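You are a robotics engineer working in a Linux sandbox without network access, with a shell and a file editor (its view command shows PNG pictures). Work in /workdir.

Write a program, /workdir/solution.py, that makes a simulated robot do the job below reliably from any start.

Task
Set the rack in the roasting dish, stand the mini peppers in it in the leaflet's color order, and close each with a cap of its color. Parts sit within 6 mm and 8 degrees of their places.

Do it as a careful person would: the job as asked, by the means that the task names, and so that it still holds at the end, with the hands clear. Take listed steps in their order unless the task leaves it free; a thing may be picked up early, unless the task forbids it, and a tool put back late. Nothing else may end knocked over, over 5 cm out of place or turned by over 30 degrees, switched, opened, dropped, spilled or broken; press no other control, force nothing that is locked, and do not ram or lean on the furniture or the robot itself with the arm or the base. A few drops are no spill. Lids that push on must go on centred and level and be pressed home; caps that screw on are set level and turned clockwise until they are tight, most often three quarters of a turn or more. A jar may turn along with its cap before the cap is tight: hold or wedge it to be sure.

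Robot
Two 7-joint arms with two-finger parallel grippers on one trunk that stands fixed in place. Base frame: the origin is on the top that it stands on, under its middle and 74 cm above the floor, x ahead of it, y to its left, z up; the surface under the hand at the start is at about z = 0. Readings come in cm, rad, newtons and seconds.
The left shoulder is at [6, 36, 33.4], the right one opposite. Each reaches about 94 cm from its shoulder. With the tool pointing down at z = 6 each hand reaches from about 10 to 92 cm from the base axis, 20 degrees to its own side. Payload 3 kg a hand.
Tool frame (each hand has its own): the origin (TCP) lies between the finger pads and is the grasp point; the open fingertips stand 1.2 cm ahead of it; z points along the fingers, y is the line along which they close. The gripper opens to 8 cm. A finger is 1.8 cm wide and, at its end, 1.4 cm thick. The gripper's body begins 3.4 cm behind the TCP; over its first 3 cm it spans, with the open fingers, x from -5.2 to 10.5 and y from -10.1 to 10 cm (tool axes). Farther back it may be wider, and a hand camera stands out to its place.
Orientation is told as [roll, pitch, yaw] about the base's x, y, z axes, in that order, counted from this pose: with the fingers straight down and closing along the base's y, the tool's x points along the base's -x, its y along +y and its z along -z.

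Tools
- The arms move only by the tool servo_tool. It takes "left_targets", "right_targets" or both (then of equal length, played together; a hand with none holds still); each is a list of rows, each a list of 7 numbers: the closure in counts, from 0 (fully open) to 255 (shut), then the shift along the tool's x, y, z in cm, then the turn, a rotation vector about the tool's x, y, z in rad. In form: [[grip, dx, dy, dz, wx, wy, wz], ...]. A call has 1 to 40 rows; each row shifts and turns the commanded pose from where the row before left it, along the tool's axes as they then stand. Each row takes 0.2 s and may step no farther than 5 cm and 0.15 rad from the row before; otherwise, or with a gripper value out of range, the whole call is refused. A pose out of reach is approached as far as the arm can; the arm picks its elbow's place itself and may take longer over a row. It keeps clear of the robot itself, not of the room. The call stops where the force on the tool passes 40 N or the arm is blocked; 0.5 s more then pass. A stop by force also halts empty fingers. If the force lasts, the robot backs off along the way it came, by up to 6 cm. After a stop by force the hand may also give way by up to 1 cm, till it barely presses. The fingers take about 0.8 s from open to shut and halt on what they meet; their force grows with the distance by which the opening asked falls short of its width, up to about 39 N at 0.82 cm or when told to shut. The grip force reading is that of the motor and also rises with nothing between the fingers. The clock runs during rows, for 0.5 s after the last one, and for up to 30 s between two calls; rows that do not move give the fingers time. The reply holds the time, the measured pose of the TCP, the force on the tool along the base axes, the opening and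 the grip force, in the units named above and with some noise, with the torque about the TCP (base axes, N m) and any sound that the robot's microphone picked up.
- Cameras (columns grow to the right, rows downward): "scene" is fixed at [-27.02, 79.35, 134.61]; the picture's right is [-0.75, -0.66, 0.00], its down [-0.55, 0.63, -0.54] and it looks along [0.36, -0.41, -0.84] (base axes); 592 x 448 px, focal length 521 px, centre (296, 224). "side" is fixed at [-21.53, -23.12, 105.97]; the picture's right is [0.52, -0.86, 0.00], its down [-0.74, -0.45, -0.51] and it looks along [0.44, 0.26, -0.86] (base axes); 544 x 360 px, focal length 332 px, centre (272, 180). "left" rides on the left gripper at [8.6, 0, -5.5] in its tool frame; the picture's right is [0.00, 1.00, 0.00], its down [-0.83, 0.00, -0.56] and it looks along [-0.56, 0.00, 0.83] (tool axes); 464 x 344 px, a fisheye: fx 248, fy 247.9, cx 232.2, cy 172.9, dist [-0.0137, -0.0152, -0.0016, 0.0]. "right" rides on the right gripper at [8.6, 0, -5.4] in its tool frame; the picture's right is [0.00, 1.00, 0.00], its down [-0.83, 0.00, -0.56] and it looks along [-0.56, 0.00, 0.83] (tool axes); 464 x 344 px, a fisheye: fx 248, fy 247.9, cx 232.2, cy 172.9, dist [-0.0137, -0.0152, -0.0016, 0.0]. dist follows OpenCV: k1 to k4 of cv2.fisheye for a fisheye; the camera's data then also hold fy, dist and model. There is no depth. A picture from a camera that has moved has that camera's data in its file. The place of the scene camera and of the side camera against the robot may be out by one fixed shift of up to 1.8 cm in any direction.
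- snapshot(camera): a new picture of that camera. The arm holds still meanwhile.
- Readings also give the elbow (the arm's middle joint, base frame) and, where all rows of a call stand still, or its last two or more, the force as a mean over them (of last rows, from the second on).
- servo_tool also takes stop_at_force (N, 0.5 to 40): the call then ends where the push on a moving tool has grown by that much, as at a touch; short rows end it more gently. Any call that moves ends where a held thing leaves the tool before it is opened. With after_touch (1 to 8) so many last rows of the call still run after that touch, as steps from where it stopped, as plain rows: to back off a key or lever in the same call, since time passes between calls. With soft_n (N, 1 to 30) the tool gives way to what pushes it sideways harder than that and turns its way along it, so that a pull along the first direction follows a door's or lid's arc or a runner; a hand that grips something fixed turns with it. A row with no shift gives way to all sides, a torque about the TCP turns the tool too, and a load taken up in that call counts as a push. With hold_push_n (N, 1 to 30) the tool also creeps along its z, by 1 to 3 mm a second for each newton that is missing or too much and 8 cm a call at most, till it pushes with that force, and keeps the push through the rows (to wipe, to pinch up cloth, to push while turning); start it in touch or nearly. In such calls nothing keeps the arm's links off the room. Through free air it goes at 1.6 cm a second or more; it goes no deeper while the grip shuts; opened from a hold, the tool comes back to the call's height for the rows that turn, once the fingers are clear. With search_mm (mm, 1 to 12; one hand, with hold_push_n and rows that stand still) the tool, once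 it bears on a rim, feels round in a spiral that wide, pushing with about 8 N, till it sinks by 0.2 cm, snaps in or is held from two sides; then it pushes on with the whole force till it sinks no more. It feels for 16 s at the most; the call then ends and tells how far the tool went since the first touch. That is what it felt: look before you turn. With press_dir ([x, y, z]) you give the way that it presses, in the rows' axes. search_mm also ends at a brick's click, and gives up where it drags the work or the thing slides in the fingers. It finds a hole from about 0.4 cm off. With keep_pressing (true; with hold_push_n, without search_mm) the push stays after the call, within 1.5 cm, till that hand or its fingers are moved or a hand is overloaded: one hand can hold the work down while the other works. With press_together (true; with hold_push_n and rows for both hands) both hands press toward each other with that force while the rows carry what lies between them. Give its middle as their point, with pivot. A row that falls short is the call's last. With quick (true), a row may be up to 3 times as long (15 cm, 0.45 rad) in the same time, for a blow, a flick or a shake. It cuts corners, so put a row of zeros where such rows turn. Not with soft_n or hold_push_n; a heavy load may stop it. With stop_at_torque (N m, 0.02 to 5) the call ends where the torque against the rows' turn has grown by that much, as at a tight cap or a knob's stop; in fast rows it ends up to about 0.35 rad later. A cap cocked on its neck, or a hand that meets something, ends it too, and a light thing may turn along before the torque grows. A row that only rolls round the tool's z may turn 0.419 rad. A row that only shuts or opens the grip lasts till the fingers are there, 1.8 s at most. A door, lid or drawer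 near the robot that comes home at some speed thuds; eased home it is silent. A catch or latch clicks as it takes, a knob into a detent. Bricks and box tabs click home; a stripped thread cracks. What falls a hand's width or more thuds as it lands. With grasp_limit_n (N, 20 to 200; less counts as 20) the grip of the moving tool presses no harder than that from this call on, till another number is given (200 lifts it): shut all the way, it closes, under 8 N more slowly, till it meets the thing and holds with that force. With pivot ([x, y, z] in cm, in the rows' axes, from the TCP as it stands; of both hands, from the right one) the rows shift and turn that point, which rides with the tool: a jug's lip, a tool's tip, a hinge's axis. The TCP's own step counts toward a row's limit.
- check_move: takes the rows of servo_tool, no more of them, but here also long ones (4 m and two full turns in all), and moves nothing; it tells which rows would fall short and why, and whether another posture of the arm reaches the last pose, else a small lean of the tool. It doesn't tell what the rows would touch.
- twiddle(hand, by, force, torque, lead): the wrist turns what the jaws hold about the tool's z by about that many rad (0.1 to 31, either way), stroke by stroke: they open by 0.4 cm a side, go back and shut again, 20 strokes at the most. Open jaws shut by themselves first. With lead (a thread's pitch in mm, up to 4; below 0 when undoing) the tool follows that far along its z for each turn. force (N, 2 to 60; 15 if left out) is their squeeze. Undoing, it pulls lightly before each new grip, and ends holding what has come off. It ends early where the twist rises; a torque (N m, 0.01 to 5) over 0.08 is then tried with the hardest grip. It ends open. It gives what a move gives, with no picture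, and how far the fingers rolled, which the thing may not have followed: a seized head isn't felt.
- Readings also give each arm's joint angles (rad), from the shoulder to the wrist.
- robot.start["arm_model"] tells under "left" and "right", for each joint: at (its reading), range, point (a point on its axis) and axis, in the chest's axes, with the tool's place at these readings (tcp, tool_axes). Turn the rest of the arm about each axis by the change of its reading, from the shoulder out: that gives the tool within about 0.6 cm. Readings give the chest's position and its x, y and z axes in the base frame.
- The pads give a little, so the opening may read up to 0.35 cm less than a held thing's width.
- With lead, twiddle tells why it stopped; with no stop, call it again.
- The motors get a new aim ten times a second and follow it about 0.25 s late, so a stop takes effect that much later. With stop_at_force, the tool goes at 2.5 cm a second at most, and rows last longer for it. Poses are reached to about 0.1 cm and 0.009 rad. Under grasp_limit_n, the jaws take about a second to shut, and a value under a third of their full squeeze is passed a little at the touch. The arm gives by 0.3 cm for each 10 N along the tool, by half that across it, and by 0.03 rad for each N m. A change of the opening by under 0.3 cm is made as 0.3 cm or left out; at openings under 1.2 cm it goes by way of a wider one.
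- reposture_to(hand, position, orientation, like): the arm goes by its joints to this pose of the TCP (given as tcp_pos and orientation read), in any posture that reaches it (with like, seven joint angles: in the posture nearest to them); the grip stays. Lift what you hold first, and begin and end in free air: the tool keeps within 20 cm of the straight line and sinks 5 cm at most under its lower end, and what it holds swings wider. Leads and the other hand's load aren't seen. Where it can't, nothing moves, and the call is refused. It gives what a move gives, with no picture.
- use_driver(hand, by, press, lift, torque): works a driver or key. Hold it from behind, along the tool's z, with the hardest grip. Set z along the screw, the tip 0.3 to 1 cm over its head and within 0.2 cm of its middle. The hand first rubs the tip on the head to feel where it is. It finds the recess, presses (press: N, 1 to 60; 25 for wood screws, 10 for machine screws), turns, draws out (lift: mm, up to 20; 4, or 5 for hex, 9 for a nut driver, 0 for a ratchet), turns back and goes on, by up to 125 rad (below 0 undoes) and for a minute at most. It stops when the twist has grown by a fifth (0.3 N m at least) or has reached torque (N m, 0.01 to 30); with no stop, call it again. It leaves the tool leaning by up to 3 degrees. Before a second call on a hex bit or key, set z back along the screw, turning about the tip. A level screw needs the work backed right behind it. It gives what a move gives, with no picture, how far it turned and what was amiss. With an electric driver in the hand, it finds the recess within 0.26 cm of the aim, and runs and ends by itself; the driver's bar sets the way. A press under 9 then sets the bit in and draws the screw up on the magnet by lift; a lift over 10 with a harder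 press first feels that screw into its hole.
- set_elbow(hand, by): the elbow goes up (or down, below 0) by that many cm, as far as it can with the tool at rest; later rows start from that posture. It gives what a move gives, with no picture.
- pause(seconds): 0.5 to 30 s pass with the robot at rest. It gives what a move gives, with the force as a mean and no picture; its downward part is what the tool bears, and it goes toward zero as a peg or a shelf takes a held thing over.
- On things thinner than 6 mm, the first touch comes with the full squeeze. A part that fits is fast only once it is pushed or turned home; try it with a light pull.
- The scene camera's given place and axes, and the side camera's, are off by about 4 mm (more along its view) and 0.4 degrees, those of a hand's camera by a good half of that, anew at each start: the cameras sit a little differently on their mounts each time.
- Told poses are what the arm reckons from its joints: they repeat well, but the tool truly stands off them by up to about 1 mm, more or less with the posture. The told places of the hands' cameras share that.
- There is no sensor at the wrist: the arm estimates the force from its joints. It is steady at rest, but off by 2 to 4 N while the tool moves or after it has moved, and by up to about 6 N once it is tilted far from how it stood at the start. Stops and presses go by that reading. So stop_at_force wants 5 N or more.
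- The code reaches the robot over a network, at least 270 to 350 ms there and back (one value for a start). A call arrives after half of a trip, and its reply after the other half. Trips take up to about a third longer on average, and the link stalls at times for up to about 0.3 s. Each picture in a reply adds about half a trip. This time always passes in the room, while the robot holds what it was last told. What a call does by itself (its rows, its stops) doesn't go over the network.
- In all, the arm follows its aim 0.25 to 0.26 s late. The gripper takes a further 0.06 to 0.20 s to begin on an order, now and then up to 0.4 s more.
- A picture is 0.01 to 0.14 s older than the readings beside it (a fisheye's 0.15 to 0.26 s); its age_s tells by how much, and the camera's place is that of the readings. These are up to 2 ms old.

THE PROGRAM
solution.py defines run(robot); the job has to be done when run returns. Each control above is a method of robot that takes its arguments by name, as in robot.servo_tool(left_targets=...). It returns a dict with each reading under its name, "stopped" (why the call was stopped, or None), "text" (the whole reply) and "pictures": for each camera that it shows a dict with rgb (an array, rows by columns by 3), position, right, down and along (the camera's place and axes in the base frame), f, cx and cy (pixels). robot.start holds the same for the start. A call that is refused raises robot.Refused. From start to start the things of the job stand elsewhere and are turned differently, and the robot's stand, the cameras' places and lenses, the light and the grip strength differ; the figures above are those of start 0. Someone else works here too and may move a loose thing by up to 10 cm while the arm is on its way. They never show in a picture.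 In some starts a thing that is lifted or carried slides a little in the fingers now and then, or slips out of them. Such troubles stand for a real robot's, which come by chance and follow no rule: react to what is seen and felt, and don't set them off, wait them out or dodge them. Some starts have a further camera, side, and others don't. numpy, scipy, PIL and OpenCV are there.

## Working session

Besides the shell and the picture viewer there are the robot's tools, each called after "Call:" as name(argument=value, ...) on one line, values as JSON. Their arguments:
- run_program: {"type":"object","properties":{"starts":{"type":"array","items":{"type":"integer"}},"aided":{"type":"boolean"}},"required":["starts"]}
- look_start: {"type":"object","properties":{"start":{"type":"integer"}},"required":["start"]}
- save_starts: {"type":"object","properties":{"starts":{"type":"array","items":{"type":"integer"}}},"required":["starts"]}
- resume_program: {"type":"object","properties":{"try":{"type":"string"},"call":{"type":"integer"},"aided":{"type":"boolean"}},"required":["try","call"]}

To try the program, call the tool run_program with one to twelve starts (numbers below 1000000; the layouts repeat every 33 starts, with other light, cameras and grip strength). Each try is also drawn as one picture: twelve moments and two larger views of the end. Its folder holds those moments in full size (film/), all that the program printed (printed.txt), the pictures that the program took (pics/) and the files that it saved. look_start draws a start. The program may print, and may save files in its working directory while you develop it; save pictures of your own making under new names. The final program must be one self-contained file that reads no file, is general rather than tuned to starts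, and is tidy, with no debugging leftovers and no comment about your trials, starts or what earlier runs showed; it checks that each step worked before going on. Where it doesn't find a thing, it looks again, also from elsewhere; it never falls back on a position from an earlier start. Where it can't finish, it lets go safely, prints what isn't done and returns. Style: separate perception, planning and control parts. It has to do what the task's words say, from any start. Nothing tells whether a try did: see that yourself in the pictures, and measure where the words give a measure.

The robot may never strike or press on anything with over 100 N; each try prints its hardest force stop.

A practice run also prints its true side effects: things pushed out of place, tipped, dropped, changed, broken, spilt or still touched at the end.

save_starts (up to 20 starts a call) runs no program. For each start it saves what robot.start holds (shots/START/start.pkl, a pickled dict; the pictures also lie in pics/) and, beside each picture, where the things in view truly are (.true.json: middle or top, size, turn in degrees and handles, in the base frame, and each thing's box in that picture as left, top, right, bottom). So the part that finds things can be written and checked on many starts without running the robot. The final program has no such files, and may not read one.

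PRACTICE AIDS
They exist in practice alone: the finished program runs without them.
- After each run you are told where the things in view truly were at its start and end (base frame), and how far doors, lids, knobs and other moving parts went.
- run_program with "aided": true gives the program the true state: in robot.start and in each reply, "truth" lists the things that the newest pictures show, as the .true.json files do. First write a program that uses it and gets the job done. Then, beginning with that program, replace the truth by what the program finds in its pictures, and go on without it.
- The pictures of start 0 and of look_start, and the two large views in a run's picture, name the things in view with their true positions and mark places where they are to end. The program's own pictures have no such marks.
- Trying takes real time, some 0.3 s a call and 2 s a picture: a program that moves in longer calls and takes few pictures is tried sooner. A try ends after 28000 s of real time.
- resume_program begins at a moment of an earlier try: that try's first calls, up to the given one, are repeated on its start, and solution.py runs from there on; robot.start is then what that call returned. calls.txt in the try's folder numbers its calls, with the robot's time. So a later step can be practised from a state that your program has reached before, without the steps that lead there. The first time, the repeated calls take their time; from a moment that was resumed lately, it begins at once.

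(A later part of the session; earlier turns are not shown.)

Call:
run_program(starts=[211,212,213,214,215,216,217,218,219,220,221], aided=true)

```text
start 211: the program ran to its end; ended at 726 s after 338 calls; force stops 0; side effects: none; picture: runs/029_start211/film.png
truly, at the start (base frame, cm): cream roasting dish middle [27.3, 24.8, 1.7], turned -89.0 degrees; steel pepper rack middle [22.7, 64.0, 2.5], turned -87.0 degrees; red mini pepper middle [15.9, -2.3, 3.8], turned 20.0 degrees; red pepper cap middle [46.9, 59.6, 2.9], turned -90.0 degrees; yellow mini pepper middle [24.0, -3.9, 3.8], turned 164.0 degrees; yellow pepper cap middle [38.2, 50.7, 2.9], turned 123.0 degrees; green mini pepper middle [39.5, -34.9, 2.3], turned -96.0 degrees; green pepper cap middle [38.1, 81.4, 2.1], turned 122.0 degrees; orange mini pepper middle [20.1, -21.5, 3.8], turned -15.0 degrees; orange pepper cap middle [46.9, 69.2, 2.9], turned 21.0 degrees; orange mini pepper middle [40.7, -11.1, 2.3], turned -91.0 degrees; orange pepper cap middle [52.6, 50.8, 2.3], turned -23.0 degrees; green mini pepper middle [11.0, -15.6, 2.8], turned -159.0 degrees; green pepper cap middle [39.0, 59.6, 2.9], turned 110.0 degrees; yellow mini pepper middle [20.1, -29.5, 3.8], turned 60.0 degrees; yellow pepper cap middle [52.6, 79.1, 2.3], turned -76.0 degrees
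truly, at the end (base frame, cm): cream roasting dish middle [27.3, 24.8, 1.7], turned -89.0 degrees; steel pepper rack middle [27.4, 24.6, 2.9], turned -90.0 degrees; red mini pepper middle [31.7, 36.8, 3.2], turned 1.0 degrees; red pepper cap middle [23.1, 12.8, 7.3], turned -120.0 degrees; yellow mini pepper middle [31.8, 28.8, 3.2], turned 132.0 degrees; yellow pepper cap middle [31.7, 28.8, 7.3], turned 139.0 degrees; green mini pepper middle [31.5, 20.6, 3.2], turned 51.0 degrees; green pepper cap middle [31.6, 20.6, 7.3], turned -131.0 degrees; orange mini pepper middle [23.0, 36.8, 3.2], turned -127.0 degrees; orange pepper cap middle [22.9, 36.8, 7.3], turned -46.0 degrees; orange mini pepper middle [31.9, 12.6, 3.2], turned -53.0 degrees; orange pepper cap middle [31.9, 12.6, 7.3], turned 129.0 degrees; green mini pepper middle [22.9, 28.6, 3.2], turned 143.0 degrees; green pepper cap middle [23.0, 28.6, 7.3], turned -47.0 degrees; yellow mini pepper middle [23.1, 20.6, 3.2], turned -7.0 degrees; yellow pepper cap middle [23.1, 20.6, 7.3], turned 65.0 degrees
#186 Trying again: the green pepper need not go there after all.
#338 The job is done.
cpu 79 pics 73 t 726.0

start 212: the program ran to its end; ended at 749 s after 341 calls; force stops 0; side effects: none; picture: runs/029_start212/film.png
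truly, at the start (base frame, cm): cream roasting dish middle [32.8, 18.1, 1.7], turned -90.0 degrees; steel pepper rack middle [27.4, 61.2, 2.5], turned -92.0 degrees; red mini pepper middle [21.9, -17.6, 3.8], turned 92.0 degrees; red pepper cap middle [52.0, 54.6, 2.9], turned -90.0 degrees; yellow mini pepper middle [29.8, -10.5, 3.8], turned -176.0 degrees; yellow pepper cap middle [44.0, 46.9, 2.9], turned -50.0 degrees; green mini pepper middle [44.3, -34.8, 2.3], turned -92.0 degrees; green pepper cap middle [44.0, 70.1, 2.9], turned -10.0 degrees; orange mini pepper middle [17.8, -24.6, 2.8], turned 178.0 degrees; orange pepper cap middle [52.0, 62.4, 2.9], turned 30.0 degrees; orange mini pepper middle [33.3, -18.5, 3.8], turned 10.0 degrees; orange pepper cap middle [57.6, 45.6, 2.3], turned -20.0 degrees; green mini pepper middle [14.8, -13.7, 2.8], turned 94.0 degrees; green pepper cap middle [44.0, 54.6, 2.9], turned 110.0 degrees; yellow mini pepper middle [27.5, -36.4, 3.8], turned -169.0 degrees; yellow pepper cap middle [54.8, 76.3, 2.1], turned 75.0 degrees
truly, at the end (base frame, cm): cream roasting dish middle [32.8, 18.1, 1.7], turned -90.0 degrees; steel pepper rack middle [32.8, 17.9, 2.9], turned -90.0 degrees; red mini pepper middle [28.3, 6.1, 3.2], turned 79.0 degrees; red pepper cap middle [28.4, 6.1, 7.3], turned -124.0 degrees; yellow mini pepper middle [28.6, 13.9, 3.2], turned -155.0 degrees; yellow pepper cap middle [37.0, 22.0, 7.3], turned -37.0 degrees; green mini pepper middle [28.3, 21.9, 3.2], turned 89.0 degrees; green pepper cap middle [37.0, 13.9, 7.3], turned -44.0 degrees; orange mini pepper middle [28.3, 30.1, 3.2], turned 149.0 degrees; orange pepper cap middle [28.3, 30.0, 7.3], turned -97.0 degrees; orange mini pepper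 middle [37.0, 5.9, 3.2], turned -39.0 degrees; orange pepper cap middle [37.1, 6.0, 7.3], turned -56.0 degrees; green mini pepper middle [37.0, 13.7, 3.2], turned 51.0 degrees; green pepper cap middle [28.4, 22.1, 7.3], turned -1.0 degrees; yellow mini pepper middle [36.9, 22.1, 3.2], turned 93.0 degrees; yellow pepper cap middle [28.6, 14.0, 7.3], turned 104.0 degrees
#341 The job is done.
cpu 75 pics 76 t 748.5

start 213: the program ran to its end; ended at 767 s after 378 calls; force stops 0; side effects: none; picture: runs/029_start213/film.png
truly, at the start (base frame, cm): cream roasting dish middle [32.5, 18.9, 1.7], turned -87.0 degrees; steel pepper rack middle [27.2, 62.4, 2.5], turned -89.0 degrees; red mini pepper middle [24.7, -18.5, 3.8], turned -90.0 degrees; red pepper cap middle [56.5, 50.8, 2.9], turned 0.0 degrees; yellow mini pepper middle [35.7, -10.0, 3.8], turned -12.0 degrees; yellow pepper cap middle [46.2, 46.5, 2.9], turned -50.0 degrees; green mini pepper middle [43.0, -34.5, 2.3], turned -87.0 degrees; green pepper cap middle [44.9, 73.8, 2.9], turned -167.0 degrees; orange mini pepper middle [23.2, -10.0, 3.8], turned 89.0 degrees; orange pepper cap middle [58.0, 61.4, 2.9], turned 113.0 degrees; orange mini pepper middle [36.8, -17.9, 3.8], turned 58.0 degrees; orange pepper cap middle [54.7, 44.0, 2.9], turned 93.0 degrees; green mini pepper middle [15.6, -11.1, 2.8], turned 80.0 degrees; green pepper cap middle [46.2, 54.3, 2.9], turned 110.0 degrees; yellow mini pepper middle [23.4, -34.9, 3.8], turned 52.0 degrees; yellow pepper cap middle [57.4, 72.3, 2.9], turned -91.0 degrees
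truly, at the end (base frame, cm): cream roasting dish middle [32.5, 18.9, 1.7], turned -87.0 degrees; steel pepper rack middle [32.4, 18.8, 2.9], turned -87.0 degrees; red mini pepper middle [36.0, 31.1, 3.2], turned -87.0 degrees; red pepper cap middle [29.0, 6.5, 7.3], turned -160.0 degrees; yellow mini pepper middle [36.5, 22.8, 3.2], turned 73.0 degrees; yellow pepper cap middle [36.6, 22.9, 7.3], turned -125.0 degrees; green mini pepper middle [27.8, 22.6, 3.2], turned 94.0 degrees; green pepper cap middle [37.0, 15.0, 7.3], turned 136.0 degrees; orange mini pepper middle [37.4, 7.1, 3.2], turned 96.0 degrees; orange pepper cap middle [27.6, 30.7, 7.3], turned -78.0 degrees; orange mini pepper middle [27.5, 30.8, 3.2], turned 116.0 degrees; orange pepper cap middle [37.5, 7.1, 7.3], turned -46.0 degrees; green mini pepper middle [36.9, 15.0, 3.2], turned 157.0 degrees; green pepper cap middle [27.8, 22.6, 7.3], turned 125.0 degrees; yellow mini pepper middle [28.5, 14.6, 3.2], turned -73.0 degrees; yellow pepper cap middle [28.5, 14.7, 7.3], turned -15.0 degrees
#47 Trying again: the fingers closed to 0.0 cm on the steel rack.
#73 Trying again: the orange pepper slipped out of the fingers.
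#341 Trying again: the orange cap slipped out of the fingers.
#378 The job is done.
cpu 89 pics 86 t 766.7

start 214: the program ran to its end; ended at 704 s after 351 calls; force stops 0; side effects: none; picture: runs/029_start214/film.png
truly, at the start (base frame, cm): cream roasting dish middle [26.9, 24.4, 1.7], turned -87.0 degrees; steel pepper rack middle [23.1, 63.6, 2.5], turned -92.0 degrees; red mini pepper middle [10.2, -3.9, 2.8], turned 137.0 degrees; red pepper cap middle [50.2, 60.3, 2.9], turned -5.0 degrees; yellow mini pepper middle [29.3, -1.2, 3.8], turned -14.0 degrees; yellow pepper cap middle [41.0, 52.9, 2.9], turned -48.0 degrees; green mini pepper middle [29.3, -32.4, 3.8], turned 69.0 degrees; green pepper cap middle [40.3, 76.2, 2.9], turned -8.0 degrees; orange mini pepper middle [9.9, -18.5, 2.8], turned -81.0 degrees; orange pepper cap middle [51.1, 68.9, 2.9], turned -100.0 degrees; orange mini pepper middle [33.4, -9.9, 3.8], turned 87.0 degrees; orange pepper cap middle [48.9, 53.1, 2.9], turned 72.0 degrees; green mini pepper middle [20.2, -4.7, 3.8], turned 36.0 degrees; green pepper cap middle [40.8, 60.7, 2.9], turned 112.0 degrees; yellow mini pepper middle [20.5, -28.7, 3.8], turned 61.0 degrees; yellow pepper cap middle [49.8, 79.2, 2.9], turned -132.0 degrees
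truly, at the end (base frame, cm): cream roasting dish middle [26.9, 24.4, 1.7], turned -87.0 degrees; steel pepper rack middle [26.9, 24.4, 2.9], turned -87.0 degrees; red mini pepper middle [30.6, 36.8, 3.2], turned -177.0 degrees; red pepper cap middle [30.5, 36.6, 7.3], turned 41.0 degrees; yellow mini pepper middle [22.7, 20.1, 3.2], turned -32.0 degrees; yellow pepper cap middle [22.7, 20.2, 7.3], turned -39.0 degrees; green mini pepper middle [31.4, 20.7, 3.2], turned 20.0 degrees; green pepper cap middle [31.4, 20.8, 7.3], turned -88.0 degrees; orange mini pepper middle [31.8, 12.6, 3.2], turned -147.0 degrees; orange pepper cap middle [31.7, 12.6, 7.3], turned -174.0 degrees; orange mini pepper middle [22.1, 36.2, 3.2], turned 109.0 degrees; orange pepper cap middle [22.0, 36.2, 7.3], turned -136.0 degrees; green mini pepper middle [22.5, 28.3, 3.2], turned -28.0 degrees; green pepper cap middle [22.5, 28.4, 7.3], turned 147.0 degrees; yellow mini pepper middle [30.8, 28.6, 3.2], turned 39.0 degrees; yellow pepper cap middle [30.8, 28.8, 7.3], turned 162.0 degrees
#351 The job is done.
cpu 74 pics 70 t 704.2

start 215: the program ran to its end; ended at 980 s after 465 calls; force stops 0; side effects: none; picture: runs/029_start215/film.png
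truly, at the start (base frame, cm): cream roasting dish middle [26.3, 19.6, 1.7], turned -94.0 degrees; steel pepper rack middle [23.0, 60.3, 2.5], turned -93.0 degrees; red mini pepper middle [66.6, -25.8, 2.3], turned 155.0 degrees; red pepper cap middle [46.9, 54.6, 2.9], turned -90.0 degrees; yellow mini pepper middle [32.4, -12.6, 3.8], turned -84.0 degrees; yellow pepper cap middle [39.0, 46.9, 2.9], turned -50.0 degrees; green mini pepper middle [31.4, -39.4, 3.8], turned 56.0 degrees; green pepper cap middle [38.5, 76.4, 2.1], turned -148.0 degrees; orange mini pepper middle [29.2, -16.6, 3.3], turned -102.0 degrees; orange pepper cap middle [46.9, 62.4, 2.9], turned 30.0 degrees; orange mini pepper middle [33.2, -21.1, 3.8], turned -44.0 degrees; orange pepper cap middle [52.8, 46.8, 2.1], turned 109.0 degrees; green mini pepper middle [18.8, -10.1, 3.8], turned 49.0 degrees; green pepper cap middle [39.0, 54.6, 2.9], turned 110.0 degrees; yellow mini pepper middle [19.6, -36.1, 3.8], turned 52.0 degrees; yellow pepper cap middle [48.3, 76.0, 2.4], turned -131.0 degrees
truly, at the end (base frame, cm): cream roasting dish middle [26.3, 19.6, 1.7], turned -94.0 degrees; steel pepper rack middle [26.3, 19.5, 2.9], turned -94.0 degrees; red mini pepper middle [21.1, 8.0, 3.2], turned -71.0 degrees; red pepper cap middle [21.1, 8.1, 7.3], turned 172.0 degrees; yellow mini pepper middle [30.7, 23.3, 3.2], turned -98.0 degrees; yellow pepper cap middle [30.8, 23.3, 7.3], turned -122.0 degrees; green mini pepper middle [30.5, 15.4, 3.2], turned 45.0 degrees; green pepper cap middle [38.5, 76.4, 2.1], turned -148.0 degrees; orange mini pepper middle [29.6, 7.3, 3.2], turned -152.0 degrees; orange pepper cap middle [22.8, 31.9, 7.3], turned -71.0 degrees; orange mini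 pepper middle [22.8, 31.9, 3.2], turned -56.0 degrees; orange pepper cap middle [29.6, 7.3, 7.3], turned 18.0 degrees; green mini pepper middle [22.4, 23.8, 3.2], turned -29.0 degrees; green pepper cap middle [22.4, 23.9, 7.3], turned 47.0 degrees; yellow mini pepper middle [21.5, 16.0, 3.2], turned 46.0 degrees; yellow pepper cap middle [21.7, 16.0, 7.3], turned -85.0 degrees
#50 Trying again: the fingers closed to 0.0 cm on the steel rack.
#288 Trying again: the red pepper could not be set down there.
#411 Trying again: no cap can be brought to its place.
#465 Not in place: green cap 2.
cpu 112 pics 119 t 979.9

start 216: the program ran to its end; ended at 806 s after 389 calls; force stops 0; side effects: none; picture: runs/029_start216/film.png
truly, at the start (base frame, cm): cream roasting dish middle [31.4, 18.1, 1.7], turned -93.0 degrees; steel pepper rack middle [27.6, 60.1, 2.5], turned -92.0 degrees; red mini pepper middle [24.7, -18.5, 3.8], turned -90.0 degrees; red pepper cap middle [54.6, 57.0, 2.9], turned -88.0 degrees; yellow mini pepper middle [44.7, -11.8, 2.3], turned -97.0 degrees; yellow pepper cap middle [47.0, 48.9, 2.9], turned -48.0 degrees; green mini pepper middle [44.7, -33.7, 2.3], turned 85.0 degrees; green pepper cap middle [46.0, 72.2, 2.9], turned -8.0 degrees; orange mini pepper middle [23.4, -26.2, 3.8], turned -77.0 degrees; orange pepper cap middle [54.3, 64.8, 2.9], turned 32.0 degrees; orange mini pepper middle [33.3, -18.5, 3.8], turned 10.0 degrees; orange pepper cap middle [57.1, 47.0, 2.9], turned -51.0 degrees; green mini pepper middle [14.9, -12.2, 2.8], turned 169.0 degrees; green pepper cap middle [46.7, 56.7, 2.9], turned 112.0 degrees; yellow mini pepper middle [24.0, -37.0, 3.8], turned 117.0 degrees; yellow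 pepper cap middle [55.1, 76.1, 2.9], turned 53.0 degrees
truly, at the end (base frame, cm): cream roasting dish middle [31.4, 18.1, 1.7], turned -93.0 degrees; steel pepper rack middle [31.5, 18.2, 2.9], turned -92.0 degrees; red mini pepper middle [36.0, 30.1, 3.2], turned 59.0 degrees; red pepper cap middle [26.5, 6.2, 7.3], turned 111.0 degrees; yellow mini pepper middle [35.9, 22.1, 3.2], turned 123.0 degrees; yellow pepper cap middle [35.7, 22.1, 7.3], turned -42.0 degrees; green mini pepper middle [27.2, 22.5, 3.2], turned 121.0 degrees; green pepper cap middle [27.2, 22.4, 7.3], turned -141.0 degrees; orange mini pepper middle [27.5, 30.2, 3.2], turned -113.0 degrees; orange pepper cap middle [35.1, 5.9, 7.3], turned -1.0 degrees; orange mini pepper middle [35.2, 6.0, 3.2], turned 16.0 degrees; orange pepper cap middle [27.5, 30.3, 7.3], turned -113.0 degrees; green mini pepper middle [35.5, 14.1, 3.2], turned 78.0 degrees; green pepper cap middle [35.4, 14.0, 7.3], turned 72.0 degrees; yellow mini pepper middle [27.1, 14.4, 3.2], turned 127.0 degrees; yellow pepper cap middle [26.9, 14.4, 7.3], turned -36.0 degrees
#220 Trying again: the yellow pepper could not be set down there.
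#389 The job is done.
cpu 88 pics 87 t 806.2

start 217: the program ran to its end; ended at 750 s after 359 calls; force stops 0; side effects: none; picture: runs/029_start217/film.png
truly, at the start (base frame, cm): cream roasting dish middle [30.6, 7.1, 1.7], turned -95.0 degrees; steel pepper rack middle [28.0, 50.4, 2.5], turned -91.0 degrees; red mini pepper middle [17.7, -42.5, 2.8], turned -170.0 degrees; red pepper cap middle [51.6, 46.0, 2.9], turned -91.0 degrees; yellow mini pepper middle [36.9, -19.4, 3.8], turned -35.0 degrees; yellow pepper cap middle [43.6, 38.3, 2.9], turned -51.0 degrees; green mini pepper middle [25.5, -39.0, 3.8], turned -5.0 degrees; green pepper cap middle [43.4, 67.6, 2.3], turned 80.0 degrees; orange mini pepper middle [14.9, -24.2, 2.8], turned 75.0 degrees; orange pepper cap middle [57.5, 54.7, 2.3], turned 170.0 degrees; orange mini pepper middle [30.8, -51.5, 2.8], turned 139.0 degrees; orange pepper cap middle [54.8, 36.9, 2.9], turned 47.0 degrees; green mini pepper middle [24.2, -26.3, 3.8], turned -13.0 degrees; green pepper cap middle [43.7, 46.1, 2.9], turned 109.0 degrees; yellow mini pepper middle [13.8, -52.4, 2.3], turned 113.0 degrees; yellow pepper cap middle [57.9, 64.2, 2.1], turned 66.0 degrees
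truly, at the end (base frame, cm): cream roasting dish middle [30.6, 7.1, 1.7], turned -95.0 degrees; steel pepper rack middle [30.5, 7.0, 2.9], turned -95.0 degrees; red mini pepper middle [25.2, -4.5, 3.2], turned -130.0 degrees; red pepper cap middle [35.8, 18.8, 7.3], turned -91.0 degrees; yellow mini pepper middle [26.1, 3.6, 3.2], turned -44.0 degrees; yellow pepper cap middle [35.0, 10.8, 7.3], turned -65.0 degrees; green mini pepper middle [26.5, 11.5, 3.2], turned -78.0 degrees; green pepper cap middle [26.4, 11.6, 7.3], turned 172.0 degrees; orange mini pepper middle [27.0, 19.4, 3.2], turned 5.0 degrees; orange pepper cap middle [33.9, -5.1, 7.3], turned 5.0 degrees; orange mini pepper middle [33.9, -5.1, 3.2], turned -149.0 degrees; orange pepper cap middle [27.1, 19.4, 7.3], turned 54.0 degrees; green mini pepper middle [34.3, 2.9, 3.2], turned 44.0 degrees; green pepper cap middle [34.2, 2.9, 7.3], turned 36.0 degrees; yellow mini pepper middle [35.0, 10.9, 3.2], turned 74.0 degrees; yellow pepper cap middle [26.1, 3.6, 7.3], turned -4.0 degrees
#359 The job is done.
cpu 85 pics 78 t 749.5

start 218: the program ran to its end; ended at 2035 s after 914 calls; force stops 0; side effects: none; picture: runs/029_start218/film.png
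truly, at the start (base frame, cm): cream roasting dish middle [27.1, 23.4, 1.7], turned -89.0 degrees; steel pepper rack middle [23.0, 64.9, 2.5], turned -92.0 degrees; red mini pepper middle [19.7, -13.4, 3.8], turned -88.0 degrees; red pepper cap middle [46.9, 59.6, 2.9], turned -90.0 degrees; yellow mini pepper middle [30.0, -9.8, 3.8], turned -117.0 degrees; yellow pepper cap middle [39.0, 51.9, 2.9], turned -50.0 degrees; green mini pepper middle [40.4, -28.1, 2.3], turned 105.0 degrees; green pepper cap middle [39.0, 77.5, 2.9], turned 112.0 degrees; orange mini pepper middle [12.6, -12.8, 2.8], turned 10.0 degrees; orange pepper cap middle [52.7, 67.3, 2.3], turned 95.0 degrees; orange mini pepper middle [32.9, -19.4, 3.8], turned -91.0 degrees; orange pepper cap middle [46.9, 51.9, 2.9], turned 70.0 degrees; green mini pepper middle [16.8, -3.5, 3.8], turned -31.0 degrees; green pepper cap middle [39.0, 59.6, 2.9], turned 110.0 degrees; yellow mini pepper middle [20.8, -40.7, 2.3], turned 8.0 degrees; yellow pepper cap middle [52.6, 77.2, 2.3], turned -16.0 degrees
truly, at the end (base frame, cm): cream roasting dish middle [27.1, 23.4, 1.7], turned -89.0 degrees; steel pepper rack middle [27.1, 23.1, 2.9], turned -89.0 degrees; red mini pepper middle [23.0, 11.3, 3.2], turned -140.0 degrees; red pepper cap middle [46.9, 59.6, 2.9], turned -90.0 degrees; yellow mini pepper middle [23.1, 19.0, 3.2], turned -66.0 degrees; yellow pepper cap middle [39.0, 51.9, 2.9], turned -50.0 degrees; green mini pepper middle [31.4, 19.4, 3.2], turned 127.0 degrees; green pepper cap middle [39.0, 77.5, 2.9], turned 112.0 degrees; orange mini pepper middle [22.6, 35.3, 3.2], turned -32.0 degrees; orange pepper cap middle [52.7, 67.3, 2.3], turned 95.0 degrees; orange mini pepper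 middle [31.7, 11.4, 3.2], turned -95.0 degrees; orange pepper cap middle [46.9, 51.9, 2.9], turned 70.0 degrees; green mini pepper middle [27.7, -9.9, 3.8], turned -174.0 degrees; green pepper cap middle [39.0, 59.6, 2.9], turned 110.0 degrees; yellow mini pepper middle [31.2, 27.0, 3.2], turned 28.0 degrees; yellow pepper cap middle [52.6, 77.2, 2.3], turned -16.0 degrees
#115 Trying again: the red pepper could not be set down there.
#408 Trying again: the yellow pepper can't be taken as it lies.
#581 Trying again: no pepper can be brought to its place.
#654 Trying again: the green pepper is not where it was.
#758 Trying again: no steady way to take the green pepper was found.
#902 Trying again: the green pepper could not be set down there.
#914 Not in place: yellow pepper 3, green pepper 7, orange cap 1, green cap 2, yellow cap 3, red cap 4, red cap 5, yellow cap 6, green cap 7, orange cap 8.
cpu 4319 pics 266 t 2035.0

start 219: the program ran to its end; ended at 682 s after 330 calls; force stops 0; side effects: none; picture: runs/029_start219/film.png
truly, at the start (base frame, cm): cream roasting dish middle [30.6, 17.0, 1.7], turned -94.0 degrees; steel pepper rack middle [28.9, 57.1, 2.5], turned -89.0 degrees; red mini pepper middle [16.4, -22.9, 2.8], turned 77.0 degrees; red pepper cap middle [51.9, 54.6, 2.9], turned -90.0 degrees; yellow mini pepper middle [36.6, -10.6, 3.8], turned -11.0 degrees; yellow pepper cap middle [44.0, 46.9, 2.9], turned -50.0 degrees; green mini pepper middle [33.7, -37.5, 3.8], turned 93.0 degrees; green pepper cap middle [44.8, 73.5, 2.9], turned 11.0 degrees; orange mini pepper middle [14.9, -15.3, 2.8], turned 99.0 degrees; orange pepper cap middle [57.8, 61.0, 2.1], turned 6.0 degrees; orange mini pepper middle [33.3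, -18.5, 3.8], turned 10.0 degrees; orange pepper cap middle [51.9, 46.9, 2.9], turned 70.0 degrees; green mini pepper middle [24.7, -19.2, 3.8], turned -4.0 degrees; green pepper cap middle [44.0, 54.6, 2.9], turned 110.0 degrees; yellow mini pepper middle [20.1, -36.5, 3.8], turned -131.0 degrees; yellow pepper cap middle [57.7, 73.7, 2.3], turned -62.0 degrees
truly, at the end (base frame, cm): cream roasting dish middle [30.6, 17.0, 1.7], turned -94.0 degrees; steel pepper rack middle [30.5, 17.0, 2.9], turned -94.0 degrees; red mini pepper middle [25.4, 5.2, 3.2], turned 142.0 degrees; red pepper cap middle [35.5, 28.6, 7.3], turned -85.0 degrees; yellow mini pepper middle [35.0, 20.8, 3.2], turned 5.0 degrees; yellow pepper cap middle [25.8, 13.2, 7.3], turned -109.0 degrees; green mini pepper middle [26.5, 21.4, 3.2], turned 73.0 degrees; green pepper cap middle [26.5, 21.4, 7.3], turned -86.0 degrees; orange mini pepper middle [34.2, 4.7, 3.2], turned 82.0 degrees; orange pepper cap middle [27.0, 29.3, 7.3], turned -160.0 degrees; orange mini pepper middle [27.0, 29.2, 3.2], turned -2.0 degrees; orange pepper cap middle [34.0, 4.7, 7.3], turned 23.0 degrees; green mini pepper middle [34.5, 12.7, 3.2], turned 35.0 degrees; green pepper cap middle [34.6, 12.8, 7.3], turned 8.0 degrees; yellow mini pepper middle [25.7, 13.1, 3.2], turned -135.0 degrees; yellow pepper cap middle [34.9, 20.7, 7.3], turned 152.0 degrees
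#50 Trying again: the fingers closed to 0.0 cm on the steel rack.
#330 The job is done.
cpu 81 pics 74 t 682.1

start 220: the program ran to its end; ended at 734 s after 358 calls; force stops 0; side effects: none; picture: runs/029_start220/film.png
truly, at the start (base frame, cm): cream roasting dish middle [33.2, 18.8, 1.7], turned -91.0 degrees; steel pepper rack middle [27.0, 59.4, 2.5], turned -90.0 degrees; red mini pepper middle [25.2, -26.6, 3.8], turned 94.0 degrees; red pepper cap middle [49.2, 73.8, 2.9], turned 169.0 degrees; yellow mini pepper middle [36.0, -12.6, 3.8], turned 18.0 degrees; yellow pepper cap middle [48.6, 45.5, 2.9], turned -110.0 degrees; green mini pepper middle [34.5, -39.8, 3.8], turned -114.0 degrees; green pepper cap middle [42.4, 73.2, 2.9], turned -88.0 degrees; orange mini pepper middle [15.9, -27.6, 2.8], turned 111.0 degrees; orange pepper cap middle [57.8, 57.7, 2.3], turned -132.0 degrees; orange mini pepper middle [34.1, -20.6, 3.8], turned 8.0 degrees; orange pepper cap middle [57.6, 44.9, 2.3], turned -11.0 degrees; green mini pepper middle [15.4, -17.2, 2.8], turned 34.0 degrees; green pepper cap middle [44.2, 54.1, 2.9], turned 109.0 degrees; yellow mini pepper middle [20.6, -37.9, 3.8], turned 157.0 degrees; yellow pepper cap middle [58.1, 72.9, 2.3], turned -19.0 degrees
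truly, at the end (base frame, cm): cream roasting dish middle [33.2, 18.8, 1.7], turned -91.0 degrees; steel pepper rack middle [33.2, 18.8, 2.9], turned -91.0 degrees; red mini pepper middle [37.6, 30.7, 3.2], turned -46.0 degrees; red pepper cap middle [28.6, 6.8, 7.3], turned 54.0 degrees; yellow mini pepper middle [28.8, 14.9, 3.2], turned -45.0 degrees; yellow pepper cap middle [28.8, 14.8, 7.3], turned -124.0 degrees; green mini pepper middle [37.2, 14.9, 3.2], turned -101.0 degrees; green pepper cap middle [29.1, 22.7, 7.3], turned -153.0 degrees; orange mini pepper middle [37.3, 6.8, 3.2], turned 35.0 degrees; orange pepper cap middle [29.2, 30.8, 7.3], turned -26.0 degrees; orange mini pepper middle [29.1, 30.8, 3.2], turned -41.0 degrees; orange pepper cap middle [37.3, 6.8, 7.3], turned -150.0 degrees; green mini pepper middle [28.9, 22.7, 3.2], turned -3.0 degrees; green pepper cap middle [37.3, 14.8, 7.3], turned 50.0 degrees; yellow mini pepper middle [37.6, 22.8, 3.2], turned 49.0 degrees; yellow pepper cap middle [37.5, 22.7, 7.3], turned -149.0 degrees
#48 Trying again: the fingers closed to 0.0 cm on the steel rack.
#358 The job is done.
cpu 80 pics 78 t 733.9

start 221: the program ran to its end; ended at 744 s after 350 calls; force stops 0; side effects: none; picture: runs/029_start221/film.png
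truly, at the start (base frame, cm): cream roasting dish middle [30.5, 18.0, 1.7], turned -89.0 degrees; steel pepper rack middle [27.2, 59.2, 2.5], turned -86.0 degrees; red mini pepper middle [14.9, -16.9, 2.8], turned 62.0 degrees; red pepper cap middle [51.9, 54.6, 2.9], turned -90.0 degrees; yellow mini pepper middle [33.3, -10.5, 3.8], turned -65.0 degrees; yellow pepper cap middle [44.0, 46.9, 2.9], turned -50.0 degrees; green mini pepper middle [31.0, -45.8, 2.3], turned 20.0 degrees; green pepper cap middle [42.6, 71.7, 2.9], turned 51.0 degrees; orange mini pepper middle [24.7, -26.5, 3.8], turned -15.0 degrees; orange pepper cap middle [51.9, 62.4, 2.9], turned 30.0 degrees; orange mini pepper middle [33.3, -18.5, 3.8], turned 10.0 degrees; orange pepper cap middle [54.8, 43.7, 2.9], turned 147.0 degrees; green mini pepper middle [25.2, -7.2, 3.8], turned -159.0 degrees; green pepper cap middle [44.0, 54.6, 2.9], turned 110.0 degrees; yellow mini pepper middle [21.5, -36.4, 3.8], turned -63.0 degrees; yellow pepper cap middle [54.9, 76.3, 2.1], turned -135.0 degrees
truly, at the end (base frame, cm): cream roasting dish middle [30.5, 18.0, 1.7], turned -89.0 degrees; steel pepper rack middle [30.4, 18.0, 2.9], turned -89.0 degrees; red mini pepper middle [34.5, 30.1, 3.2], turned 75.0 degrees; red pepper cap middle [26.5, 5.9, 7.3], turned -166.0 degrees; yellow mini pepper middle [25.9, 14.1, 3.2], turned -57.0 degrees; yellow pepper cap middle [35.0, 22.3, 7.3], turned 10.0 degrees; green mini pepper middle [34.9, 14.3, 3.2], turned -42.0 degrees; green pepper cap middle [26.1, 22.0, 7.3], turned -12.0 degrees; orange mini pepper middle [26.0, 29.8, 3.2], turned -66.0 degrees; orange pepper cap middle [35.0, 6.2, 7.3], turned -99.0 degrees; orange mini pepper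 middle [35.0, 6.0, 3.2], turned 11.0 degrees; orange pepper cap middle [25.9, 29.8, 7.3], turned 65.0 degrees; green mini pepper middle [26.1, 21.9, 3.2], turned 146.0 degrees; green pepper cap middle [35.0, 14.2, 7.3], turned 57.0 degrees; yellow mini pepper middle [34.9, 22.2, 3.2], turned 167.0 degrees; yellow pepper cap middle [26.0, 14.0, 7.3], turned -77.0 degrees
#123 Trying again: the yellow pepper slipped out of the fingers.
#350 The job is done.
cpu 85 pics 77 t 743.7
```

```bash
cd /workdir; cat dev/tr.sh; f(){ grep -v "^#[0-9]* t[0-9]* c[0-9]*    \(repos\|servo\)" runs/$1/trace.txt | grep -v "plan_place\|TEXT"; }; f 029_start215 | grep -A18 "survey" | grep cap; f 029_start215 | tail -62 | grep -v "pepper c" | cut -c1-110 | awk 'NR<8 || NR>34'
```

```text
#!/bin/bash
# tr.sh RUN from to [width]
awk -F'[# ]' -v a=$2 -v b=$3 '/^#/{on=($2>=a && $2<=b)} on' /workdir/runs/$1/trace.txt | sed -E 's/ dish\[[^]]*\]//; s/ rack\[[^]]*\]//; s/ t[0-9]+ c[0-9]+ +/ /; s/, /,/g; s/take_in -> //' | cut -c1-${4:-190}
   yellow cap c[39.0, 46.92, 2.18] tilt2 s1.00 v3
   green cap c[38.97, 54.69, 2.23] tilt2 s1.00 v3
   red cap c[46.87, 54.73, 2.12] tilt0 s0.89 v3
   orange cap c[52.62, 46.93, 1.32] tilt10 s0.99 v3
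   red cap c[38.24, 64.71, 2.17] tilt1 s0.99 v3
   green cap c[38.36, 76.33, 1.56] tilt3 s0.99 v3
   orange cap c[46.86, 62.47, 2.16] tilt1 s0.99 v3
   yellow cap c[48.07, 75.51, 2.0] tilt25 s0.98 v3
#358 t758 c89 release yellow cap c[21.69, 16.09, 6.85] tilt0 s0.94 v1
#361 t761 c89 take_in -> pic92 11P 8C dish[26.37, 19.71, -93.83] rack[26.31, 19.53, 0.4, -94.11]
#361 t761 c90 next_move -> red cap hole 3 cost 4.3
#364 t767 c90 take_in -> pic93 11P 8C dish[26.37, 19.71, -93.83] rack[26.31, 19.53, 0.4, -94.11]
#364 t767 c91 take red cap c[38.15, 64.68, 2.26] tilt3 s0.97 v3 | left tcp[38.1, 64.6, 2.9] z[-0.43, -0.14, -0
#370 t780 c91 take_in -> pic94 11P 7C dish[26.39, 19.7, -93.79] rack[26.31, 19.53, 0.4, -94.11] LOAD red cap c
#372 t787 c91 release red cap c[31.55, 31.34, 6.76] tilt0 s0.91 v1
#445 t935 c106 take_in -> pic112 11P 8C dish[26.37, 19.71, -93.77] rack[26.31, 19.53, 0.4, -94.11]
#448 t941 c107 take_in -> pic113 11P 8C dish[26.37, 19.71, -93.77] rack[26.31, 19.53, 0.4, -94.11]
#451 t947 c108 take_in -> pic114 11P 8C dish[26.37, 19.71, -93.77] rack[26.31, 19.53, 0.4, -94.11]
#454 t954 c109 take_in -> pic115 11P 8C dish[26.37, 19.71, -93.77] rack[26.31, 19.53, 0.4, -94.11]
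#457 t960 c110 take_in -> pic116 11P 8C dish[26.37, 19.71, -93.77] rack[26.31, 19.53, 0.4, -94.11]
#460 t966 c111 take_in -> pic117 11P 8C dish[26.37, 19.71, -93.77] rack[26.31, 19.53, 0.4, -94.11]
#463 t972 c112 take_in -> pic118 11P 8C dish[26.37, 19.71, -93.77] rack[26.31, 19.53, 0.4, -94.11]
#463 t972 c112 stand_back 
   green cap c[38.47, 76.37, 1.42] tilt7 s1.00 v3
   orange cap c[22.84, 32.02, 6.5] tilt0 s0.99 v3
   green cap c[22.43, 24.04, 6.5] tilt0 s1.00 v3
   yellow cap c[21.69, 16.1, 6.5] tilt0 s0.99 v3
   red cap c[31.58, 31.39, 6.5] tilt0 s0.99 v2
   yellow cap c[30.83, 23.44, 6.5] tilt0 s0.86 v2
   red cap c[21.17, 8.19, 6.5] tilt0 s0.97 v2
   orange cap c[29.73, 7.46, 6.5] tilt0 s0.99 v1
#465 t980 c112 PRINT Not in place: green cap 2.
```

```bash
cd /workdir; f(){ grep -v "^#[0-9]* t[0-9]* c[0-9]*    \(repos\|servo\)" runs/$1/trace.txt | grep -v "plan_place\|TEXT\|take_in"; }; f 029_start218 | sed 's/, /,/g' | cut -c1-175 | awk '!/^   .* cap/' | head -90
```

```text
#36 t69 c17 survey -> ['orange','green','yellow','red','red','yellow','green','orange']
   yellow pepper c[29.81,-9.96,3.97] tilt3 s0.99 v3
   yellow pepper c[21.02,-40.96,2.4] tilt85 s0.95 v3
   green pepper c[16.72,-3.41,3.78] tilt8 s0.96 v3
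   red pepper c[21.0,-21.09,4.01] tilt2 s0.99 v3
   red pepper c[19.62,-13.62,4.01] tilt2 s0.95 v3
   green pepper c[40.17,-28.27,2.64] tilt85 s1.00 v3
   orange pepper c[32.72,-19.63,4.0] tilt2 s0.97 v3
   orange pepper c[12.85,-12.95,2.96] tilt5 s0.99 v3
#36 t69 c18 next_move -> steel rack hole None cost 4.1
#39 t74 c19 take steel rack c[23.02,64.76,2.4] tilt0 s0.00 v0 UNPROVEN | left tcp[23.2,64.7,4.3] z[-0.48,0.15,-0.87] cost0.7 | left tcp[27.4,23.2,4.7] z[-0.49,0.12,-0.87] cost
#50 t97 c19 release steel rack c[27.32,23.24,2.82] tilt0 s0.82 v0 UNPROVEN
#53 t100 c21 next_move -> orange pepper hole 7 cost 6.4
#58 t112 c22 take orange pepper c[12.76,-12.97,3.09] tilt2 s0.96 v3 | right tcp[12.9,-12.9,5.0] z[-0.41,-0.24,-0.88] cost0.9 | right tcp[22.9,35.1,5.2] z[-0.49,0.12,-0.87] cos
#67 t134 c23 release orange pepper c[22.72,35.08,3.4] tilt0 s0.98 v1
#70 t137 c26 next_move -> green pepper hole 6 cost 4.7
#74 t146 c27 take green pepper c[16.67,-3.56,3.94] tilt5 s0.92 v3 | right tcp[16.7,-3.6,5.3] z[-0.0,-0.09,-1.0] cost0.4 | right tcp[22.7,27.0,4.7] z[-0.05,0.17,-0.98] cost3.1
#84 t171 c27 release green pepper c[22.84,27.02,3.31] tilt0 s0.98 v1
#87 t174 c32 next_move -> yellow pepper hole 5 cost 3.7
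#90 t183 c34 take yellow pepper c[29.86,-9.96,3.95] tilt1 s0.95 v3 | right tcp[29.9,-10.0,5.3] z[-0.18,0.03,-0.98] cost0.4 | right tcp[23.1,19.1,4.7] z[-0.12,-0.12,-0.98] cost
#98 t204 c34 release yellow pepper c[23.04,18.94,3.47] tilt0 s0.95 v1
#101 t207 c37 next_move -> red pepper hole 3 cost 4.7
#107 t223 c39 take red pepper c[19.92,-13.76,3.65] tilt5 s0.93 v2 | left tcp[20.0,-13.8,5.0] z[-0.2,0.18,-0.96] cost0.8 | left tcp[31.5,35.2,4.7] z[-0.33,-0.09,-0.94] cost2.2
#115 t242 c41 PRINT Trying again: the red pepper could not be set down there.
#119 t254 c42 release red pepper c[23.98,66.12,2.75] tilt0 s0.97 v1
#122 t257 c42 search 
#124 t259 c42 clear_up {'dish'}pic33 7P 9C dish[27.14,23.27,-88.94] rack[27.22,23.26,0.4,-89.01]
#128 t267 c46 clear_up {'dish'}pic35 8P 13C dish[27.14,23.22,-88.86] rack[27.22,23.26,0.4,-89.01]
#132 t276 c48 clear_up {'dish'}pic37 8P 13C dish[27.16,23.22,-88.86] rack[27.22,23.26,0.4,-89.01]
#136 t286 c51 clear_up {'dish'}pic39 8P 12C dish[27.17,23.25,-88.87] rack[27.22,23.26,0.4,-89.01]
#168 t357 c66 next_move -> red pepper hole 3 cost 5.1
#173 t370 c67 take red pepper c[21.12,-21.06,3.87] tilt2 s0.96 v3 | left tcp[21.2,-21.0,5.2] z[-0.3,-0.14,-0.94] cost1.1 | left tcp[31.5,35.4,4.7] z[-0.33,-0.09,-0.94] cost2.2
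#183 t396 c70 release red pepper c[31.24,35.34,3.31] tilt0 s0.91 v1
#186 t399 c71 search 
#225 t476 c89 next_move -> red pepper hole 4 cost 3.6
#229 t486 c92 take red pepper c[23.73,66.1,2.84] tilt1 s0.97 v3 | left tcp[23.8,66.1,4.2] z[-0.11,-0.12,-0.99] cost0.4 | left tcp[23.2,11.2,4.7] z[-0.09,0.15,-0.98] cost1.8
#244 t521 c96 release red pepper c[23.2,11.25,3.31] tilt0 s0.94 v1
#247 t524 c98 search 
#283 t600 c105 clear_up {'dish'}pic84 10P 7C dish[27.22,23.36,-88.85] rack[27.23,23.27,0.4,-89.02]
#323 t673 c119 next_move -> orange pepper hole 0 cost 4.0
#327 t684 c121 take orange pepper c[32.85,-19.6,4.0] tilt1 s0.95 v3 | right tcp[32.9,-19.6,5.4] z[-0.14,-0.09,-0.99] cost0.3 | right tcp[31.8,11.4,4.7] z[-0.15,-0.09,-0.98] co
#335 t705 c122 release orange pepper c[31.77,11.43,3.36] tilt0 s0.93 v1
#338 t708 c127 next_move -> green pepper hole None cost 5.2
#344 t724 c127 take green pepper c[40.33,-28.24,2.53] tilt86 s0.90 v3 | right tcp[41.5,-28.3,3.0] z[-0.43,0.01,-0.9] cost0.5 | right tcp[38.0,-13.7,4.1] z[-0.0,-0.87,-0.5] cos
#354 t748 c127 release green pepper c[38.11,-13.9,2.87] tilt0 s0.93 v1
#357 t751 c131 next_move -> green pepper hole 1 cost 3.6
#360 t758 c132 take green pepper c[38.05,-14.14,2.98] tilt1 s0.98 v2 | right tcp[38.1,-14.1,4.4] z[-0.04,-0.16,-0.99] cost0.3 | right tcp[31.6,19.4,4.7] z[0.12,-0.12,-0.98] co
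#368 t779 c133 release green pepper c[31.48,19.24,3.37] tilt0 s0.98 v1
#371 t783 c138 next_move -> yellow pepper hole None cost 8.8
#377 t796 c139 take yellow pepper c[20.78,-40.81,2.66] tilt89 s0.97 v3 | right tcp[20.9,-40.7,2.8] z[-0.7,-0.07,-0.71] cost1.4 | right tcp[27.9,-9.9,3.7] z[0.08,-0.26,-0.96] c
#385 t815 c139 release yellow pepper c[28.1,-9.86,3.62] tilt85 s0.95 v1
#388 t818 c140 next_move -> yellow pepper hole 2 cost 6.6
#393 t829 c140 clear_up {'dish'}pic111 13P 7C dish[27.17,23.2,-88.84] rack[27.26,23.19,0.4,-88.98]
#405 t852 c143 clear_up {'dish'}pic114 12P 6C dish[27.15,23.26,-88.89] rack[27.26,23.19,0.4,-88.98]
#408 t857 c145 PRINT Trying again: the yellow pepper can't be taken as it lies.
#408 t857 c145 search 
#411 t863 c145 clear_up {'dish'}pic116 14P 6C dish[27.16,23.29,-88.88] rack[27.26,23.19,0.4,-88.98]
#417 t875 c148 clear_up {'dish'}pic118 13P 8C dish[27.16,23.26,-88.88] rack[27.26,23.19,0.4,-88.98]
#425 t890 c150 clear_up {'dish'}pic121 14P 7C dish[27.18,23.24,-88.88] rack[27.26,23.19,0.4,-88.98]
#450 t932 c154 clear_up {'rack'}pic129 11P 7C dish[27.17,23.19,-88.98] rack[27.29,23.2,0.4,-88.9]
#459 t948 c158 clear_up {'rack'}pic133 10P 7C dish[27.17,23.28,-88.86] rack[27.27,23.3,0.4,-88.87]
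#488 t1001 c169 next_move -> yellow pepper hole 2 cost 7.2
#493 t1012 c170 take yellow pepper c[28.16,-9.81,3.69] tilt91 s0.99 v3 | right tcp[29.5,-9.9,3.9] z[-0.87,0.04,-0.49] cost2.4 | right tcp[31.5,27.5,4.6] z[-0.35,-0.36,-0.87] c
#503 t1037 c170 release yellow pepper c[31.47,27.27,3.31] tilt0 s0.89 v1
#506 t1040 c171 clear_up {'dish'}pic147 13P 7C dish[27.13,23.34,-88.91] rack[27.25,23.24,0.4,-88.81]
#511 t1050 c173 search 
#523 t1077 c178 clear_up {'rack'}pic152 12P 7C dish[27.18,23.28,-88.8] rack[27.16,23.11,0.4,-89.22]
#534 t1098 c182 clear_up {'dish'}pic156 11P 7C dish[27.25,23.28,-88.78] rack[27.24,23.07,0.4,-88.97]
#581 t1186 c194 PRINT Trying again: no pepper can be brought to its place.
#581 t1186 c194 search 
#601 t1223 c200 clear_up {'rack'}pic179 11P 7C dish[27.09,23.31,-88.82] rack[27.24,23.07,0.4,-88.97]
#618 t1259 c207 clear_up {'dish'}pic185 14P 7C dish[27.06,23.35,-89.06] rack[27.24,23.07,0.4,-88.97]
#629 t1279 c211 clear_up {'dish'}pic189 12P 8C dish[27.13,23.23,-88.9] rack[27.24,23.07,0.4,-88.97]
#635 t1291 c213 clear_up {'dish'}pic191 11P 7C dish[27.17,23.24,-88.9] rack[27.24,23.07,0.4,-88.97]
#650 t1318 c1169 next_move -> green pepper hole None cost 4.2
#654 t1354 c1170 PRINT Trying again: the green pepper is not where it was.
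#654 t1354 c1715 next_move -> green pepper hole None cost 4.4
#662 t1398 c1716 clear_up {'dish'}pic200 14P 8C dish[27.06,23.34,-88.97] rack[27.24,23.07,0.4,-88.97]
#669 t1414 c1721 take green pepper c[22.66,27.09,3.3] tilt0 s0.95 v2 | right tcp[22.7,27.0,4.7] z[-0.12,0.13,-0.98] cost1.0 | right tcp[28.1,-10.0,5.3] z[-0.17,0.0,-0.98] cost
#678 t1439 c1722 release green pepper c[27.97,-10.04,3.95] tilt0 s0.98 v1
#681 t1442 c2964 next_move -> green pepper hole None cost 0.7
#689 t1486 c2971 take green pepper c[28.06,-9.88,3.78] tilt4 s0.91 v2 | right tcp[28.1,-9.9,5.2] z[-0.08,-0.09,-0.99] cost0.5 | right tcp[28.0,-9.9,5.3] z[-0.09,-0.15,-0.98] c
#697 t1508 c2972 release green pepper c[27.92,-9.96,3.8] tilt0 s0.92 v1
#700 t1511 c4227 next_move -> green pepper hole None cost 0.7
#706 t1549 c4227 clear_up {'dish'}pic211 14P 7C dish[27.11,23.32,-88.96] rack[27.24,23.07,0.4,-88.97]
#713 t1567 c4234 take green pepper c[27.69,-10.33,3.95] tilt2 s0.87 v3 | right tcp[27.7,-10.3,5.3] z[-0.06,-0.14,-0.99] cost0.5 | right tcp[28.0,-9.9,5.3] z[-0.09,-0.15,-0.98]
#721 t1588 c4234 release green pepper c[28.03,-9.89,3.96] tilt0 s0.94 v1
#724 t1591 c4238 next_move -> green pepper hole 6 cost 3.6
#730 t1603 c4238 clear_up {'dish'}pic217 12P 7C dish[27.16,23.26,-88.87] rack[27.24,23.07,0.4,-88.97]
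#738 t1623 c4242 clear_up {'dish'}pic219 12P 7C dish[27.17,23.28,-88.88] rack[27.24,23.07,0.4,-88.97]
```

```bash
cd /workdir/dev; OMP_NUM_THREADS=1 python3 ov.py 029_start218 3 1.15 29 33 84 111 147 191; grep -A40 "stand_back" ../runs/029_start218/trace.txt | grep "^   " | sed 's/, /,/g' | tr '\n' ';'
```

```text
   green cap c[39.21,59.42,2.29] tilt6 s0.93 v3;   green cap c[39.23,76.9,2.58] tilt25 s0.89 v2;   green pepper c[3.98,96.19,2.32] tilt84 s0.79 v2;   green pepper c[7.67,101.22,2.51] tilt86 s0.81 v2 UNPROVEN;   red pepper c[22.95,11.26,3.3] tilt0 s0.80 v3;   green pepper c[-2.34,88.75,2.48] tilt85 s0.93 v1 UNPROVEN;   green pepper c[1.11,94.7,2.51] tilt85 s0.92 v1 UNPROVEN;   red pepper c[31.07,35.34,3.29] tilt0 s0.64 v3;   red cap c[39.04,67.29,2.09] tilt1 s0.99 v3;   orange cap c[52.41,67.17,1.44] tilt26 s0.98 v3;   green pepper c[33.69,16.12,2.83] tilt85 s0.81 v1 UNPROVEN;   green cap c[52.14,75.66,3.09] tilt121 s0.86 v1 UNPROVEN;   orange pepper c[31.77,11.29,3.3] tilt0 s0.97 v3;   green pepper c[33.4,30.05,2.97] tilt72 s0.63 v1 UNPROVEN;   green pepper c[31.41,22.47,5.17] tilt82 s0.72 v1 UNPROVEN;   green pepper c[31.36,19.21,3.3] tilt0 s0.94 v1 UNPROVEN;   orange pepper c[22.68,35.11,3.3] tilt0 s0.92 v3 UNPROVEN;   yellow pepper c[22.99,18.87,3.3] tilt0 s0.96 v2;   yellow cap c[38.85,51.21,2.35] tilt7 s0.99 v2;   orange cap c[46.76,51.42,2.23] tilt1 s0.99 v2;   red cap c[46.74,59.08,2.2] tilt0 s0.98 v2;
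```

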